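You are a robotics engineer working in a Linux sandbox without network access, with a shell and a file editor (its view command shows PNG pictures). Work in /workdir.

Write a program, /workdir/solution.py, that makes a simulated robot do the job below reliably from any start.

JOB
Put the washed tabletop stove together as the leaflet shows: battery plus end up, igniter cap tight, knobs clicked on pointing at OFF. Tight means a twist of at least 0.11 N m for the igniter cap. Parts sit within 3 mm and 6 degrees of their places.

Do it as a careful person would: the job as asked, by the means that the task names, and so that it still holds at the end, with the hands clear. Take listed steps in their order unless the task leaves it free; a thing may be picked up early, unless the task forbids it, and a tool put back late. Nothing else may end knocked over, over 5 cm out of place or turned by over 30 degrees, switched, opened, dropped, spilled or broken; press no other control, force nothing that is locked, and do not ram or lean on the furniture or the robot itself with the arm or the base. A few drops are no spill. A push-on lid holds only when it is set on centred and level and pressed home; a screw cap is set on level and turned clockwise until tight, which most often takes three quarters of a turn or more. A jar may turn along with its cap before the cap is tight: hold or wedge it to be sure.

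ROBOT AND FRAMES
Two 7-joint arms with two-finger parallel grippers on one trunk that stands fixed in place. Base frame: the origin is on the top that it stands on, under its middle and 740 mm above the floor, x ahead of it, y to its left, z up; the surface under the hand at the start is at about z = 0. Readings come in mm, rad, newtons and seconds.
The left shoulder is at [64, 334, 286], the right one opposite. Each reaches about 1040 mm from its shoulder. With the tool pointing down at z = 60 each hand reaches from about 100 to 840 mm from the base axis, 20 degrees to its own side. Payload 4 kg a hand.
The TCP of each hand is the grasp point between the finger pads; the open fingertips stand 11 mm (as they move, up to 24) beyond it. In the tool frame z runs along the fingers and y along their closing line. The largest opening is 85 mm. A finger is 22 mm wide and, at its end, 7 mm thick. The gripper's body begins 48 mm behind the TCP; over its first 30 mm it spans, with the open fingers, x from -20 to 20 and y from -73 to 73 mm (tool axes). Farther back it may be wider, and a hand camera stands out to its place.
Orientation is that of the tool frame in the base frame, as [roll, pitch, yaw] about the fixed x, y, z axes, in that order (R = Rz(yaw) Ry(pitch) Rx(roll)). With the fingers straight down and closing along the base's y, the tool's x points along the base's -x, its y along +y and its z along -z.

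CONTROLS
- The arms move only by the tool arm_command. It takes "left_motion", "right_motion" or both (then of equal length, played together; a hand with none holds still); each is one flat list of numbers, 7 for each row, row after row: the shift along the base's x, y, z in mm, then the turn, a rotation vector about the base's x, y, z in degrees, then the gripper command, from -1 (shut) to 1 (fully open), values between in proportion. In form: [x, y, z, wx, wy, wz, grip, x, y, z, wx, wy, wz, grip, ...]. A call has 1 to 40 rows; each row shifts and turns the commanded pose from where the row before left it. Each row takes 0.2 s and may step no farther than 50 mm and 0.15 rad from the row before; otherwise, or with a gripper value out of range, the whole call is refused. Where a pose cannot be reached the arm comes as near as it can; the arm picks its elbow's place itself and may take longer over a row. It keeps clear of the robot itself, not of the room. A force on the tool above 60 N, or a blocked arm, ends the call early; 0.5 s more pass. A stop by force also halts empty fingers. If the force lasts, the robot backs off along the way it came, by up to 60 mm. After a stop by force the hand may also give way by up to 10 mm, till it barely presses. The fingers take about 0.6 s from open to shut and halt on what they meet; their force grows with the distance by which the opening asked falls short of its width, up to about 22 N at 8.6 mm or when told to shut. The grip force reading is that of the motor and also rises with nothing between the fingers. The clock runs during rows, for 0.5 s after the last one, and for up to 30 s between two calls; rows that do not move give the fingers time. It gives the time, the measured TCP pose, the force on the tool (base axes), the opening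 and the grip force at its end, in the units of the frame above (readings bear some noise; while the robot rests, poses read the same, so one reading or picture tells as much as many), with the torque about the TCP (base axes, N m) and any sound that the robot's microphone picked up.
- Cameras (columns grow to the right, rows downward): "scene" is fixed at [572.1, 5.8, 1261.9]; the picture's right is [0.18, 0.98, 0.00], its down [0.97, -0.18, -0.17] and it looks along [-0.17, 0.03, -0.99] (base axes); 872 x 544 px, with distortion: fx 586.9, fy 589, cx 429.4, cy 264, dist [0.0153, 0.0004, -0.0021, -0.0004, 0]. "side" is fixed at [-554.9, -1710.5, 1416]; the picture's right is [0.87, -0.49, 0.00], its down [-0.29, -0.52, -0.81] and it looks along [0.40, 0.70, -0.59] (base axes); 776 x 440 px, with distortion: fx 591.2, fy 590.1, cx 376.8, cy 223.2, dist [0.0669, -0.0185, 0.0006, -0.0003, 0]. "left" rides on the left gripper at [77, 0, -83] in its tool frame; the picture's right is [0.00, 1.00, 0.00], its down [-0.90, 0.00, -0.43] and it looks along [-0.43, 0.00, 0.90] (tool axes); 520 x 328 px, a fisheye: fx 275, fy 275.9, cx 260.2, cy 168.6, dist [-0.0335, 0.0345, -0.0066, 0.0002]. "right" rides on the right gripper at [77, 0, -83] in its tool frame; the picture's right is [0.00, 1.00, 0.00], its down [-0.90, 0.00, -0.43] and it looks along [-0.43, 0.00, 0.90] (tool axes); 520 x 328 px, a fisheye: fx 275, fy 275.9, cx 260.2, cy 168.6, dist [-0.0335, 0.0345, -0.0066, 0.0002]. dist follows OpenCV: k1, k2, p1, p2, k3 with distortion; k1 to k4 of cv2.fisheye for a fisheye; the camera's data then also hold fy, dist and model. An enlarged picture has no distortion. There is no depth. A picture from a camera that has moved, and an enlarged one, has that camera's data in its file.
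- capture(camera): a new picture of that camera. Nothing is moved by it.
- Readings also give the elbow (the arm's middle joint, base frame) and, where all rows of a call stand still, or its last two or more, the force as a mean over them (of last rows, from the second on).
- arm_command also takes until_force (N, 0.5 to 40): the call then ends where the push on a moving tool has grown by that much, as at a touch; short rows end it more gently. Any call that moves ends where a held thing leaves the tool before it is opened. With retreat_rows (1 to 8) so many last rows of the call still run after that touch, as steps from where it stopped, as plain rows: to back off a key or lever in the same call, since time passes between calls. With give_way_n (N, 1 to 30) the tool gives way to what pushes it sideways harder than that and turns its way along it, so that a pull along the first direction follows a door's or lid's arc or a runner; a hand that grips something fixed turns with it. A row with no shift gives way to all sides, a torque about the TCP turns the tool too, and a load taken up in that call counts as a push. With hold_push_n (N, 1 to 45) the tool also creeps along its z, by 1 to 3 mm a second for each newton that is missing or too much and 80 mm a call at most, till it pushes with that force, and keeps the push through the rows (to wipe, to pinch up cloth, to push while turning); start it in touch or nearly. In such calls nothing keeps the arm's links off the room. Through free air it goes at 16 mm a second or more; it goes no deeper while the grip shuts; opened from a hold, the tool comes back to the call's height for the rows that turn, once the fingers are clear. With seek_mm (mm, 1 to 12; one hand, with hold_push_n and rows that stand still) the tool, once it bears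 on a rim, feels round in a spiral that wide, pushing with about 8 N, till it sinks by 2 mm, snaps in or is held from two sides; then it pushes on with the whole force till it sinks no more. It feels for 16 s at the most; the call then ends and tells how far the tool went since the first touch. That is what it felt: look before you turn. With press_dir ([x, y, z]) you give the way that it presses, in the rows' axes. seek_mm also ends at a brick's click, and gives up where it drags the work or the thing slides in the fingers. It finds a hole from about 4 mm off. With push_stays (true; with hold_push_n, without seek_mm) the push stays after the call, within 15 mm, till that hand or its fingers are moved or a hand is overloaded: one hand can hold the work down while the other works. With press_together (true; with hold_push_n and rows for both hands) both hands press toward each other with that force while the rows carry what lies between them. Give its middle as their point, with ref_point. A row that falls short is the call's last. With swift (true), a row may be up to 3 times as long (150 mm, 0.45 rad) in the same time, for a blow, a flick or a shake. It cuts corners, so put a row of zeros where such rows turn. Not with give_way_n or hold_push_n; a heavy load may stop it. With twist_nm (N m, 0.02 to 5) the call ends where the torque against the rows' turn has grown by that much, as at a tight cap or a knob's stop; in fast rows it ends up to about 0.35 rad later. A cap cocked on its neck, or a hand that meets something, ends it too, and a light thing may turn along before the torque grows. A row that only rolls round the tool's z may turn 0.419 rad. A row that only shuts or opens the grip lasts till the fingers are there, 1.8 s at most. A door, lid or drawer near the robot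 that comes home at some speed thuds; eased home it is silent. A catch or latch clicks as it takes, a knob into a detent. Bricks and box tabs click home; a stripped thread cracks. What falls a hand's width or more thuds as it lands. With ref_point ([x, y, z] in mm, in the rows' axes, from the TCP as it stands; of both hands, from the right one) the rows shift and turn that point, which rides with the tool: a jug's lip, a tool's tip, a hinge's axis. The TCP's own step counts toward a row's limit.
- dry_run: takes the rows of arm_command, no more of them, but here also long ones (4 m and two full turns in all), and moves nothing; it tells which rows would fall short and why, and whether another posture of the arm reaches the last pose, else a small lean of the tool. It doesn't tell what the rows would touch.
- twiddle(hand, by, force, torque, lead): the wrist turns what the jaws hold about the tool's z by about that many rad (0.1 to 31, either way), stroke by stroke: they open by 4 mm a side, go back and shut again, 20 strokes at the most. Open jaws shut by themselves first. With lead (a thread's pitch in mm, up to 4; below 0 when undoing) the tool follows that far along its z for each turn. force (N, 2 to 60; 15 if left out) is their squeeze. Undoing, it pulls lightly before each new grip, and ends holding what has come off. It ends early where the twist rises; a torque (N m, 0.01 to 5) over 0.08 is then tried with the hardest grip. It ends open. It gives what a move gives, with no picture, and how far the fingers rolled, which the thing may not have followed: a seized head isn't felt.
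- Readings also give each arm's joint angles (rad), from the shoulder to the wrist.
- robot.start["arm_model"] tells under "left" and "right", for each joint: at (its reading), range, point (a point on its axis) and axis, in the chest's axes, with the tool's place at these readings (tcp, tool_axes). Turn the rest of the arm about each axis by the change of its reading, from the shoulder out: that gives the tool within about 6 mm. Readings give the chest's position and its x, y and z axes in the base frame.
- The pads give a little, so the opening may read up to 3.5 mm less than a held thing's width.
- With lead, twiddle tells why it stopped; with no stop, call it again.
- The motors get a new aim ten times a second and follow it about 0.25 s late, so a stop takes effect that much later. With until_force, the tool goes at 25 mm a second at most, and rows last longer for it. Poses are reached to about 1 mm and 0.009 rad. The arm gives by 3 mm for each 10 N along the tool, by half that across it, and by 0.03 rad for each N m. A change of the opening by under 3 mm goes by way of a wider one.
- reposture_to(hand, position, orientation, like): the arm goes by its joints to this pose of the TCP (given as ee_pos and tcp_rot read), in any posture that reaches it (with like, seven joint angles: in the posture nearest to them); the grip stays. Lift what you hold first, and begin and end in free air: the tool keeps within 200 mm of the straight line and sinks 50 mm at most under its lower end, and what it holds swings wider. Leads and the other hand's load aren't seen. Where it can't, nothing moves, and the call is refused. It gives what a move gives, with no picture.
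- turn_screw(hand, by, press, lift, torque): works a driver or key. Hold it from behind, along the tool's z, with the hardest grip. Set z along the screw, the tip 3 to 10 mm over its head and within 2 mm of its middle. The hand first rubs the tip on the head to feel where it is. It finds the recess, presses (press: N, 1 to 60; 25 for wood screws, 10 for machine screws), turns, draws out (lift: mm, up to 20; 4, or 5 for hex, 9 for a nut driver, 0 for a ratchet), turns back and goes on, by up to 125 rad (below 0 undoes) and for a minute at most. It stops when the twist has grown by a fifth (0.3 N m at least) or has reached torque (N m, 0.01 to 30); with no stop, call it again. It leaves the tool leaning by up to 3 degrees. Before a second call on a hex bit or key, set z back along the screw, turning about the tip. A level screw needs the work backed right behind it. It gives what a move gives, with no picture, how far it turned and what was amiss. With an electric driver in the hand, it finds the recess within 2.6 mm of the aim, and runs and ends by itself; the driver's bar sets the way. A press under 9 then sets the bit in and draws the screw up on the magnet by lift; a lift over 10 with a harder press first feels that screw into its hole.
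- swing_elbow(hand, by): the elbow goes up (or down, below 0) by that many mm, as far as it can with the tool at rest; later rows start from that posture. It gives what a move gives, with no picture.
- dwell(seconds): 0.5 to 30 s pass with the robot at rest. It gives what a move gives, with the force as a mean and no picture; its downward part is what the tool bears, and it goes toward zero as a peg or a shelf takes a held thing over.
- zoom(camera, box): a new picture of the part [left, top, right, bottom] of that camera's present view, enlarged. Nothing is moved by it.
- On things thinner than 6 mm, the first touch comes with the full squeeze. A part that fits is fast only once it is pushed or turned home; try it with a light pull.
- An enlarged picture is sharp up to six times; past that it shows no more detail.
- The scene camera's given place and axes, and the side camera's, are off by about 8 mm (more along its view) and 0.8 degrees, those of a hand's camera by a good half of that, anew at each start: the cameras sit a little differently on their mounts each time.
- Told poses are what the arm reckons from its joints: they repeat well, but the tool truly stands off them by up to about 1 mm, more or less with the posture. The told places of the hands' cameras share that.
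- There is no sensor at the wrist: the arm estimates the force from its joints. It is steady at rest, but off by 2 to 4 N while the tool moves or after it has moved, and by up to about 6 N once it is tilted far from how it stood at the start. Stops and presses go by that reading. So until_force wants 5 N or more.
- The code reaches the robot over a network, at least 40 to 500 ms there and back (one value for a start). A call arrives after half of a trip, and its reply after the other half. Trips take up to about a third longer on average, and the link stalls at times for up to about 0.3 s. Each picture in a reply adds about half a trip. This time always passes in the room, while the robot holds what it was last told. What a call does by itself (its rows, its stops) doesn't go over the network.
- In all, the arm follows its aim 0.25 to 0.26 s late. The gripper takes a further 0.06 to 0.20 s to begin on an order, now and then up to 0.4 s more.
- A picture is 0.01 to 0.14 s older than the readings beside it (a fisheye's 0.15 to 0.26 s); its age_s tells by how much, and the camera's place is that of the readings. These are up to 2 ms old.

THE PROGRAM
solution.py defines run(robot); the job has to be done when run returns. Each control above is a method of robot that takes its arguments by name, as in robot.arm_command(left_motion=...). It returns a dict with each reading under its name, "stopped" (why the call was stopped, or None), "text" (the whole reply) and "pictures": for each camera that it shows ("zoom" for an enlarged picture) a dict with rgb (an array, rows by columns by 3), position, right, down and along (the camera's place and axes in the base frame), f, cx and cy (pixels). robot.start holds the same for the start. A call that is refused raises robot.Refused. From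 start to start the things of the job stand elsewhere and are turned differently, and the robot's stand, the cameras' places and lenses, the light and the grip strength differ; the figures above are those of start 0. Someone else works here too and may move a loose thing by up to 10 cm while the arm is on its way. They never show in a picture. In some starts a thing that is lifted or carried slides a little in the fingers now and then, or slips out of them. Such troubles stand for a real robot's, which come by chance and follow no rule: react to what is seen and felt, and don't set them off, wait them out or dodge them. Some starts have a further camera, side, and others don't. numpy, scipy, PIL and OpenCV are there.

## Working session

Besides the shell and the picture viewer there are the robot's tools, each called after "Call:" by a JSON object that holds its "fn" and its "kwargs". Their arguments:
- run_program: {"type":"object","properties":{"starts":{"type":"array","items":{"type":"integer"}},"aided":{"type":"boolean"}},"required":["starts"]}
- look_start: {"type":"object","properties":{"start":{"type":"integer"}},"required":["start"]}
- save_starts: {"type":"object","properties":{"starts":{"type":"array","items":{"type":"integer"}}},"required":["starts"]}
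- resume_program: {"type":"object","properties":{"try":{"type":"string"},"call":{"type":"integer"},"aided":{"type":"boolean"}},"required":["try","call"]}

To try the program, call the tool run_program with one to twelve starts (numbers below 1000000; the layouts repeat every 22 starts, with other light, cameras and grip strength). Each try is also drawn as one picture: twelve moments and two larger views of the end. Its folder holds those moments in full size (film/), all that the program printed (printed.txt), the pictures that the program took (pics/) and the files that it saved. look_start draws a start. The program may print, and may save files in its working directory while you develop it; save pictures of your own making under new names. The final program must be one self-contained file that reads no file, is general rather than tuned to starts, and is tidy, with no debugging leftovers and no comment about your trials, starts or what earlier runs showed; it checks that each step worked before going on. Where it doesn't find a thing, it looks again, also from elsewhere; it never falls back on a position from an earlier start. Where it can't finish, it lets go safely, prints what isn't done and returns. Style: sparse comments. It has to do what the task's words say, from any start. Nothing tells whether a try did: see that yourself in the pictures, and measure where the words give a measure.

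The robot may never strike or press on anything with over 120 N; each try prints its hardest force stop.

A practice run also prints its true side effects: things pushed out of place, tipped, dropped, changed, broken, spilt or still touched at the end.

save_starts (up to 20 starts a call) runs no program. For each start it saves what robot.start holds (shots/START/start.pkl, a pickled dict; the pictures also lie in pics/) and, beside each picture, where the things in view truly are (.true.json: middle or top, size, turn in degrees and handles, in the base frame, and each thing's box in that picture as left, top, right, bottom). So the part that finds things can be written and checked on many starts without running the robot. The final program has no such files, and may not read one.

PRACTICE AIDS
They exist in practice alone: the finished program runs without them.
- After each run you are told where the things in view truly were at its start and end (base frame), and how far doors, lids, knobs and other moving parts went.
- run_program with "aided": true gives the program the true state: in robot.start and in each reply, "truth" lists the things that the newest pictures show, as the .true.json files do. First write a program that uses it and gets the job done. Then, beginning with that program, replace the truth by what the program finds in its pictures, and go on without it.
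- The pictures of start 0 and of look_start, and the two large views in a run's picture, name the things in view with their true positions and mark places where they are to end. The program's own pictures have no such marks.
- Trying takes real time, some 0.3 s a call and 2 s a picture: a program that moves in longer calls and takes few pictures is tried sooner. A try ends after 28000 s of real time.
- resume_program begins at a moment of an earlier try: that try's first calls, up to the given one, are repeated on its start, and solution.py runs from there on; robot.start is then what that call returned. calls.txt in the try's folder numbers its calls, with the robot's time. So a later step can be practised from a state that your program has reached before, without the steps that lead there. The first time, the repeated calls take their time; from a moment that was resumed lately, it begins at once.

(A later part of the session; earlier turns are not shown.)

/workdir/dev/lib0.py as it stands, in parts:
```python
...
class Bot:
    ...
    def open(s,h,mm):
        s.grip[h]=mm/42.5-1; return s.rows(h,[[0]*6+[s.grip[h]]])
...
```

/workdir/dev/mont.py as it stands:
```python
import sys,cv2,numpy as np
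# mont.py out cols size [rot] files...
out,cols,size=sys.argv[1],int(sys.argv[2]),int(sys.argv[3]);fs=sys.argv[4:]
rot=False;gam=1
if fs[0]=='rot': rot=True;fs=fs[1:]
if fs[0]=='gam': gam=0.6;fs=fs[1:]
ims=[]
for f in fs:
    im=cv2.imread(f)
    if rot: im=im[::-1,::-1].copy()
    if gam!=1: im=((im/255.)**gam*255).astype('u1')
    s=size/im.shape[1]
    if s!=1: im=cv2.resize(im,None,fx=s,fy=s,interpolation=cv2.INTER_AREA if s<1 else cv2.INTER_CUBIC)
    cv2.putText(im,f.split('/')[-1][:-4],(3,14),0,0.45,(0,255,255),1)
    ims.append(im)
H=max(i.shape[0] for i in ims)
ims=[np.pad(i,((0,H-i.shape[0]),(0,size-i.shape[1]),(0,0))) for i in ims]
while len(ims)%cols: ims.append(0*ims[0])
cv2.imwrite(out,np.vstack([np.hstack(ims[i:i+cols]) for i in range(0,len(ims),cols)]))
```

```bash
cd /workdir; python3 dev/kin0.py | sed -n 37,58p | cut -c1-125; python3 - <<'E'
import pickle,cv2,numpy as np
ims=[]
for s in (2,4,14):
    d=pickle.load(open(f'/workdir/runs/007_start{s}/tiles.pkl','rb'))
    ims.append(np.hstack([d['tiles'][i]['rgb'] for i in (3,4)]))
cv2.imwrite('/workdir/pics/m.png',np.vstack(ims)[...,::-1])
E
```

```text
0 [0.813, 0.532, 0.232, 0.911, -0.117, 1.709, 2.512] [-0.168, 0.155, 0.497, 1.639, -0.075, 1.367, -2.463] [-0.2, 0.1, 285.6] 
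1 [0.052, 0.346, -0.56, 1.574, 0.19, 1.278, 2.499] [-0.384, 0.496, -0.962, 1.471, 0.41, 1.388, 2.546] [-0.2, -0.1, 285.7] 275
2 [0.738, 0.539, 0.063, 0.894, -0.031, 1.709, 2.452] [-0.157, 0.368, 0.548, 1.496, -0.194, 1.332, -2.419] [-0.1, 0.0, 285.9] 
3 [0.449, 0.419, -0.253, 1.107, 0.103, 1.628, 2.464] [-0.724, 0.637, -1.415, 1.609, 0.635, 1.447, 2.398] [-0.0, 0.0, 285.9] 2
4 [0.796, 0.623, 0.061, 0.747, -0.037, 1.775, 2.389] [0.297, 0.309, 0.942, 1.482, -0.25, 1.477, -2.496] [0.1, 0.0, 285.9] 275
5 [0.855, 0.654, 0.175, 0.691, -0.108, 1.801, 2.4] [0.0, 0.134, 0.586, 1.71, -0.077, 1.319, -2.541] [-0.0, -0.2, 285.8] 275.0
6 [-0.028, 0.307, -0.63, 1.504, 0.182, 1.389, 2.527] [-0.593, 0.515, -1.23, 1.435, 0.483, 1.527, 2.525] [0.1, 0.0, 286.0] 275
7 [0.518, 0.714, -0.208, 0.827, 0.136, 1.609, 2.471] [-0.112, 0.408, 0.595, 1.478, -0.232, 1.325, -2.416] [-0.1, 0.0, 285.6] 
8 [-0.049, 0.367, -0.749, 1.456, 0.25, 1.415, 2.435] [-0.564, 0.599, -1.312, 1.449, 0.578, 1.527, 2.417] [-0.1, 0.1, 285.7] 2
9 [0.593, 0.534, -0.213, 0.918, 0.108, 1.7, 2.377] [0.237, 0.382, 0.956, 1.347, -0.309, 1.566, -2.454] [0.2, -0.0, 285.8] 275
10 [-0.037, 0.346, -0.67, 1.557, 0.22, 1.314, 2.48] [-0.073, 0.354, -0.693, 1.623, 0.234, 1.248, 2.475] [-0.1, -0.1, 285.7] 2
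11 [0.546, 0.712, -0.138, 0.838, 0.091, 1.597, 2.492] [-0.079, 0.293, 0.621, 1.524, -0.173, 1.379, -2.429] [-0.0, -0.1, 285.9
12 [0.435, 0.208, -0.305, 1.442, 0.063, 1.501, 2.403] [0.559, 0.375, 1.054, 1.623, -0.333, 1.339, -2.597] [0.1, 0.1, 285.8] 2
13 [0.476, 0.438, -0.248, 1.073, 0.105, 1.639, 2.447] [1.984, -0.485, 1.253, 1.737, 0.459, 1.567, 2.37] [-0.1, -0.1, 285.7] 2
14 [-0.037, 0.267, -0.574, 1.555, 0.147, 1.363, 2.588] [-0.464, 0.532, -0.983, 1.424, 0.442, 1.415, 2.623] [0.1, -0.0, 285.8]
15 [0.332, 0.393, -0.353, 1.311, 0.133, 1.463, 2.468] [-0.684, 0.604, -1.461, 1.426, 0.6, 1.628, 2.429] [-0.1, 0.0, 285.7] 27
16 [0.265, 0.435, -0.454, 1.44, 0.192, 1.311, 2.41] [-0.747, 0.705, -1.497, 1.642, 0.709, 1.466, 2.327] [-0.1, 0.1, 285.9] 27
17 [0.236, 0.557, -0.794, 1.087, 0.387, 1.637, 2.215] [0.576, 0.257, 0.983, 1.682, -0.22, 1.319, -2.695] [0.1, -0.1, 285.8] 2
18 [0.73, 0.51, -0.365, 0.993, 0.176, 1.665, 2.107] [-1.101, 0.421, 0.243, 1.431, -0.103, 1.302, -1.789] [-0.1, 0.0, 285.7] 2
19 [0.19, 0.623, -0.545, 1.155, 0.309, 1.442, 2.454] [2.051, -0.723, 1.349, 1.752, 0.703, 1.576, 2.375] [-0.0, -0.1, 285.8] 2
20 [0.164, 0.117, -0.487, 1.541, 0.054, 1.496, 2.489] [0.609, 0.525, 1.103, 1.543, -0.475, 1.367, -2.604] [0.1, 0.1, 285.8] 2
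21 [0.599, 0.545, -0.223, 0.951, 0.115, 1.656, 2.36] [0.375, 0.225, 0.963, 1.583, -0.185, 1.429, -2.539] [-0.1, 0.1, 285.8] 2
```

View /workdir/pics/m.png

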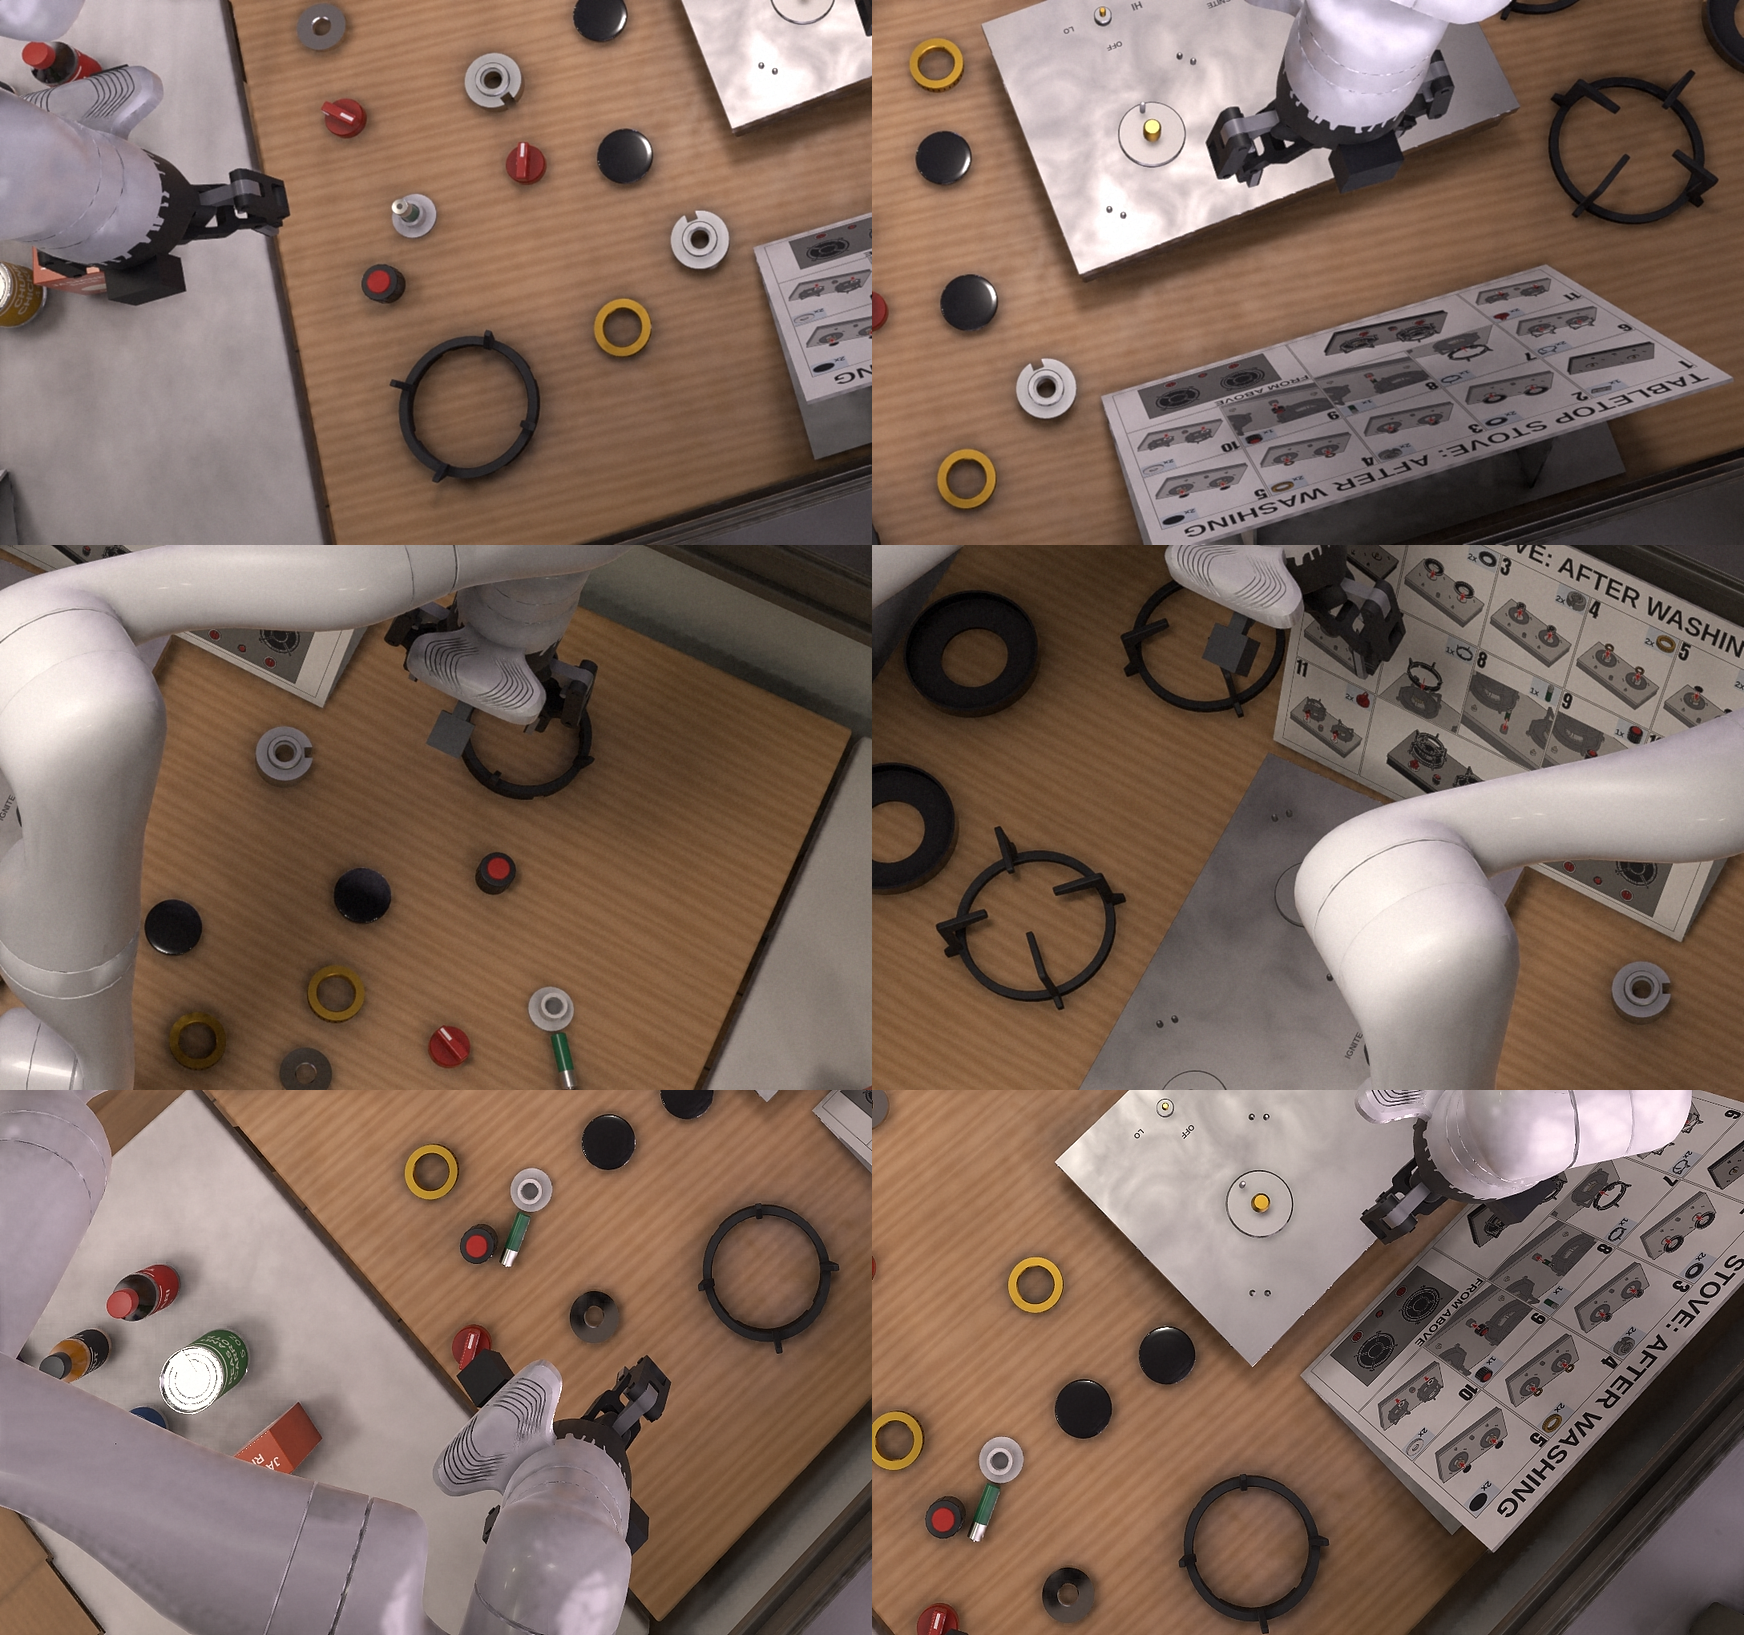

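```bash
cd /workdir; cat > dev/p1_geom.py <<'E'
"""Puts the washed tabletop stove together in the order of its leaflet.

Lengths are in mm, angles in degrees (joints in rad), poses are 4 x 4 matrices in the base frame.
"""
from functools import lru_cache
from itertools import product

import cv2
import numpy as np
from numpy.linalg import inv, norm
from scipy.spatial.transform import Rotation


# ---------------------------------------------------------------- poses

def shift(x=0.0, y=0.0, z=0.0):
    pose = np.eye(4)
    pose[:3, 3] = x, y, z
    return pose


def turn(axis, degrees):
    i, j = {'x': (1, 2), 'y': (2, 0), 'z': (0, 1)}[axis]
    c, s = np.cos(np.radians(degrees)), np.sin(np.radians(degrees))
    pose = np.eye(4)
    pose[i, i], pose[i, j], pose[j, i], pose[j, j] = c, -s, s, c
    return pose


def pose_of(position, axes):
    pose = shift(*position)
    pose[:3, :3] = axes
    return pose


def nudged(pose, step):
    """The pose after a shift and a rotation vector about its own origin, both in base axes."""
    return pose_of(pose[:3, 3] + step[:3], cv2.Rodrigues(np.radians(step[3:]))[0] @ pose[:3, :3])


def step_between(a, b):
    return np.r_[b[:3, 3] - a[:3, 3], Rotation.from_matrix(b[:3, :3] @ a[:3, :3].T).as_rotvec(degrees=True)]


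def carried(pose, points):
    """Moves rows of x, y, z; further columns (a radius) stay."""
    out = np.array(points, float)
    out[..., :3] = out[..., :3] @ pose[:3, :3].T + pose[:3, 3]
    return out


def wrap(angle, period=360):
    return (angle + period / 2) % period - period / 2


def bearing(vector):
    return np.degrees(np.arctan2(vector[1], vector[0]))


def yaw_of(pose):
    return bearing(pose[:3, 1]) - 90


def tilt_of(pose):
    return np.degrees(np.arccos(np.clip(pose[2, 2], -1, 1)))


def apart(a, b):
    return norm(a[:2, 3] - b[:2, 3])


def around(radius, z, count=24):
    a = np.linspace(0, 2 * np.pi, count, endpoint=False)
    return np.c_[radius * np.cos(a), radius * np.sin(a), np.full(count, z)]


# ---------------------------------------------------------------- shapes

def circle(radius, z, x=0.0, y=0.0):
    """Edges are rows of a point and its tangent."""
    unit = around(1, 0, int(np.clip(2.5 * radius, 20, 100)))
    return np.c_[unit * radius + [x, y, z], -unit[:, 1], unit[:, 0], unit[:, 2]]


def outline(*corners, spacing=2.0):
    parts = []
    for a, b in zip(np.array(corners[:-1], float), np.array(corners[1:], float)):
        count = int(max(3, norm(b - a) / spacing))
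        t = np.linspace(0, 1, count + 2)[1:-1, None]
        parts.append(np.c_[a + t * (b - a), np.tile((b - a) / norm(b - a), (count, 1))])
    return np.vstack(parts)


def rectangle(x0, x1, y0, y1, z, spacing=2.0):
    return outline((x0, y0, z), (x1, y0, z), (x1, y1, z), (x0, y1, z), (x0, y0, z), spacing=spacing)


def moved_edges(pose, edges):
    return np.c_[carried(pose, edges[:, :3]), edges[:, 3:] @ pose[:3, :3].T]


class Shape:
    """A body of upright tubes (x, y, bore, radius, z0, z1) and boxes (yaw, x0, x1, y0, y1, z0, z1)."""

    def __init__(self, tubes=(), boxes=(), rims=(), marks=(), sides=()):
        self.tubes = np.array(tubes, float).reshape(-1, 6)
        self.boxes = np.array(boxes, float).reshape(-1, 7)
        self.rims = np.vstack([np.zeros((0, 6)), *rims])
        self.marks = np.vstack([np.zeros((0, 6)), *marks])
        self.sides = sides
        reach = np.r_[np.hypot(*self.tubes[:, :2].T) + self.tubes[:, 3],
                      np.hypot(abs(self.boxes[:, 1:3]).max(1), abs(self.boxes[:, 3:5]).max(1))]
        self.radius = reach.max(initial=0)
        self.height = np.r_[self.tubes[:, 5], self.boxes[:, 6]].max(initial=0)

    def distance(self, points):
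        x, y, z = (points[..., i, None] for i in range(3))
        cx, cy, bore, radius, z0, z1 = self.tubes.T
        r = np.hypot(x - cx, y - cy)
        to_tubes = [np.maximum(r - radius, np.where(bore > 0, bore, -1e3) - r), np.maximum(z0 - z, z - z1)]
        yaw, x0, x1, y0, y1, z0, z1 = self.boxes.T
        c, s = np.cos(np.radians(yaw)), np.sin(np.radians(yaw))
        u, v = c * x + s * y, c * y - s * x
        to_boxes = [np.maximum(x0 - u, u - x1), np.maximum(y0 - v, v - y1), np.maximum(z0 - z, z - z1)]
        signed = [norm(np.maximum(d, 0), axis=0) + np.minimum(np.max(d, axis=0), 0) for d in (to_tubes, to_boxes)]
        return np.concatenate(signed, -1).min(-1, initial=1e3)

    def edges(self, eye):
        """Rims, marks and the contours of round sides as seen from eye."""
        parts = [self.rims, self.marks]
        for x, y, radius, z0, z1 in self.sides:
            towards = np.arctan2(eye[1] - y, eye[0] - x)
            spread = np.arccos(radius / max(radius, np.hypot(eye[0] - x, eye[1] - y)))
            for a in (towards - spread, towards + spread):
                foot = x + radius * np.cos(a), y + radius * np.sin(a)
                parts.append(outline((*foot, z0), (*foot, z1), spacing=2.5))
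        return np.vstack(parts)


class Thing:
    def __init__(self, kind, pose, shape=None):
        self.kind, self.pose, self.shape = kind, pose, shape or SHAPES[kind]
        self.score = 0.0
        self.fitted = False

    def distance(self, points):
        return self.shape.distance(carried(inv(self.pose), points))

    def middle(self):
        return carried(self.pose, [0, 0, self.shape.height / 2])


DECK = 70.0
BURNERS = ((-105, 30), (105, 30))
STEMS = ((-105, -90), (105, -90))
TUBE = (0, -90)
AXES, DIAGONALS = (0, 90, 180, 270), (45, 135, 225, 315)
PEGS = [carried(turn('z', 45), [r, side, 0])[:2] for r in (-79, 79) for side in (-6.2, 6.2)]

SHAPES = {
    'drip pan': Shape(
        [(0, 0, 31, 62, 0, 4), (0, 0, 59.5, 62, 0, 16)],
        rims=[circle(62, 16), circle(62, 0), circle(31, 4), circle(31, 0)]),
    'burner head': Shape(
        [(0, 0, 8.4, 25, 0, 21.5), (0, 0, 9, 16, 21.5, 25)],
        rims=[circle(25, 21.5), circle(25, 0), circle(10, 25), circle(8.4, 23.3)],
        marks=[outline((-4.9, -24.5, 21.5), (-4.9, -17.4, 21.5), (4.9, -17.4, 21.5), (4.9, -24.5, 21.5), spacing=1)]),
    'flame ring': Shape(
        [(0, 0, 16.8, 25, 0, 13)],
        rims=[circle(25, 13), circle(17.65, 13), circle(16.8, 0)]),
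    'burner cap': Shape(
        [(0, 0, 0, 26, 4, 11), (0, 0, 0, 25, 4, 12), (0, 0, 0, 16, 0, 4)],
        rims=[circle(26, 11), circle(26, 4)]),
    'pan support': Shape(
        [(0, 0, 64, 71, 2, 9)],
        [(a, r0, r1, -2.9, 2.9, z0, z1) for a in DIAGONALS
         for r0, r1, z0, z1 in ((31, 76.5, 51, 60), (67.5, 76.5, 0, 60), (67.5, 84.5, 0, 9))],
        rims=[circle(71, 9), circle(64, 9), circle(71, 2), circle(64, 2)],
        marks=[moved_edges(turn('z', a), e) for a in DIAGONALS
               for e in (rectangle(31, 76.5, -2.9, 2.9, 60), rectangle(77, 84.5, -2.9, 2.9, 9))]),
    'wok ring': Shape(
        [(0, 0, 50.5, 58, 0, 17.5)],
        [(a, r0, r1, -2.7, 2.7, z0, z1) for a in AXES for r0, r1, z0, z1 in ((53, 61, 17, 28), (57, 65, 28, 40))],
        rims=[circle(58, 17.5), circle(50.5, 17.5), circle(58, 0), circle(50.5, 0)],
        marks=[moved_edges(turn('z', a), outline((58, -2.7, 18), (65, -2.7, 39.5), (65, 2.7, 39.5), (58, 2.7, 18)))
               for a in AXES]),
    'battery': Shape(
        [(0, 0, 0, 7, 0, 49), (0, 0, 0, 2.7, 49, 50.5)],
        rims=[circle(7, 48.7), circle(7, 34), circle(7, 0), circle(2.7, 50.5)], sides=[(0, 0, 7, 0, 49)]),
    'holder': Shape(
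        [(0, 0, 0, 19, 0, 4), (0, 0, 7.5, 11, 4, 18)],
        rims=[circle(19, 4), circle(11, 18), circle(7.5, 18)]),
    'igniter cap': Shape(
        [(0, 0, 0, 16, 0, 27.5), (0, 0, 0, 10, 27.5, 30)],
        rims=[circle(16, 27.5), circle(16, 0), circle(10, 29)], sides=[(0, 0, 16.2, 0, 27)]),
    'bezel': Shape(
        [(0, 0, 8.7, 23, 0, 9)],
        rims=[circle(23, 9), circle(9.6, 9)]),
    'knob': Shape(
        [(0, 0, 0, 18, 0, 12.5)], [(0, -4.5, 4.5, -17, 17, 12, 28)],
        rims=[circle(18, 12), circle(18, 0)],
        marks=[rectangle(-1.4, 1.4, 3, 15.3, 28.1, spacing=0.7)]),
    'stove': Shape(
        [t for x, y in BURNERS for t in ((x, y, 0, 30.4, DECK, 73), (x, y, 0, 8, DECK, 91),
                                         (x, y - 22.8, 0, 2.5, DECK, 91))]
        + [t for x, y in STEMS for t in ((x, y, 0, 8.3, DECK, 77.5), (x, y, 0, 3, DECK, 88))]
        + [(*TUBE, 8, 11.2, DECK, 91)],
        [(0, -210, 210, -125, 125, 0, DECK)],
        marks=[rectangle(-210, 210, -125, 125, DECK, spacing=6), circle(11.2, 91, *TUBE), circle(11.2, DECK, *TUBE)]
        + [e for x, y in BURNERS for e in (circle(29, 74, x, y), circle(30.4, DECK, x, y), circle(6.1, 92, x, y),
                                           circle(8.05, 74, x, y))]
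        + [circle(2.4, DECK, x + u, y + v)[::2] for x, y in BURNERS for u, v in PEGS]
        + [e for x, y in STEMS for e in (circle(8.3, DECK, x, y), circle(7.4, 78, x, y), circle(2.05, 88.5, x, y))],
        sides=[(x, y, 8.05, 74, 89) for x, y in BURNERS] + [(x, y, 3.05, 78, 87) for x, y in STEMS]
        + [(*TUBE, 11.2, DECK, 91)]),
    'leaflet': Shape(boxes=[(0, 0, 297, -210, 210, -4, 0)], marks=[rectangle(0, 297, -210, 210, 0, spacing=8)]),
}


# ---------------------------------------------------------------- the hand

DOWN = turn('x', 180)


def tip_length(width):
    """How far the fingertips stand beyond the TCP; they swing on a parallel linkage."""
    return np.sqrt(57.15 ** 2 - (width / 2 - 6.3) ** 2) - 33.2


@lru_cache(None)
def hand_balls(width):
    """Balls (x, y, z, radius) in the tool frame that cover fingers, body, camera and wrist."""
    tip, half = tip_length(width), width / 2
    finger = [(x, half + 3.7, tip - back, 3.7) for x in (-7.3, 0, 7.3) for back in (3.7, 10, 17, 26, 34)]
    finger += [(x, half + out, tip - back, r) for x in (-5, 5) for out, back, r in ((7, 28, 7), (13, 47, 12))]
    finger += [(0, 33 + half / 2, -66, 21), (0, 20 + 0.6 * half, -42, 15), (0, 17, -68, 21)]
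    body = [(0, 0, -100, 42), (0, 0, -135, 46), (-45, 0, -135, 32), (55, 0, -110, 16), (82, 0, -94, 22)]
    wrist = [(50, y, -170, 32) for y in (-25, 25)] + [(0, 0, z, 52) for z in (-180, -225, -270, -310)]
    return np.array([(x, side * y, z, r) for x, y, z, r in finger for side in (-1, 1)] + body + wrist, float)


def finger_shape(width):
    tip, half = tip_length(width), width / 2
    boxes = ((-11, 11, half, half + 7.5, tip - 38, tip), (-9, 9, half + 5, half + 15, tip - 40, tip - 16),
             (-14, 14, half, half + 26, -70, tip - 38), (-20, 20, 0, 60, -90, -50))
    return Shape(boxes=[(a, *box) for a in (0, 180) for box in boxes],
                 marks=[outline((11, side * half, tip - 36), (11, side * half, tip - 3), spacing=1) for side in (-1, 1)])
E
python3 dev/mont.py pics/m.png 2 780 rot gam runs/006_start0/z_016*.png runs/006_start0/z_018*.png
```

```text
(no output)
```

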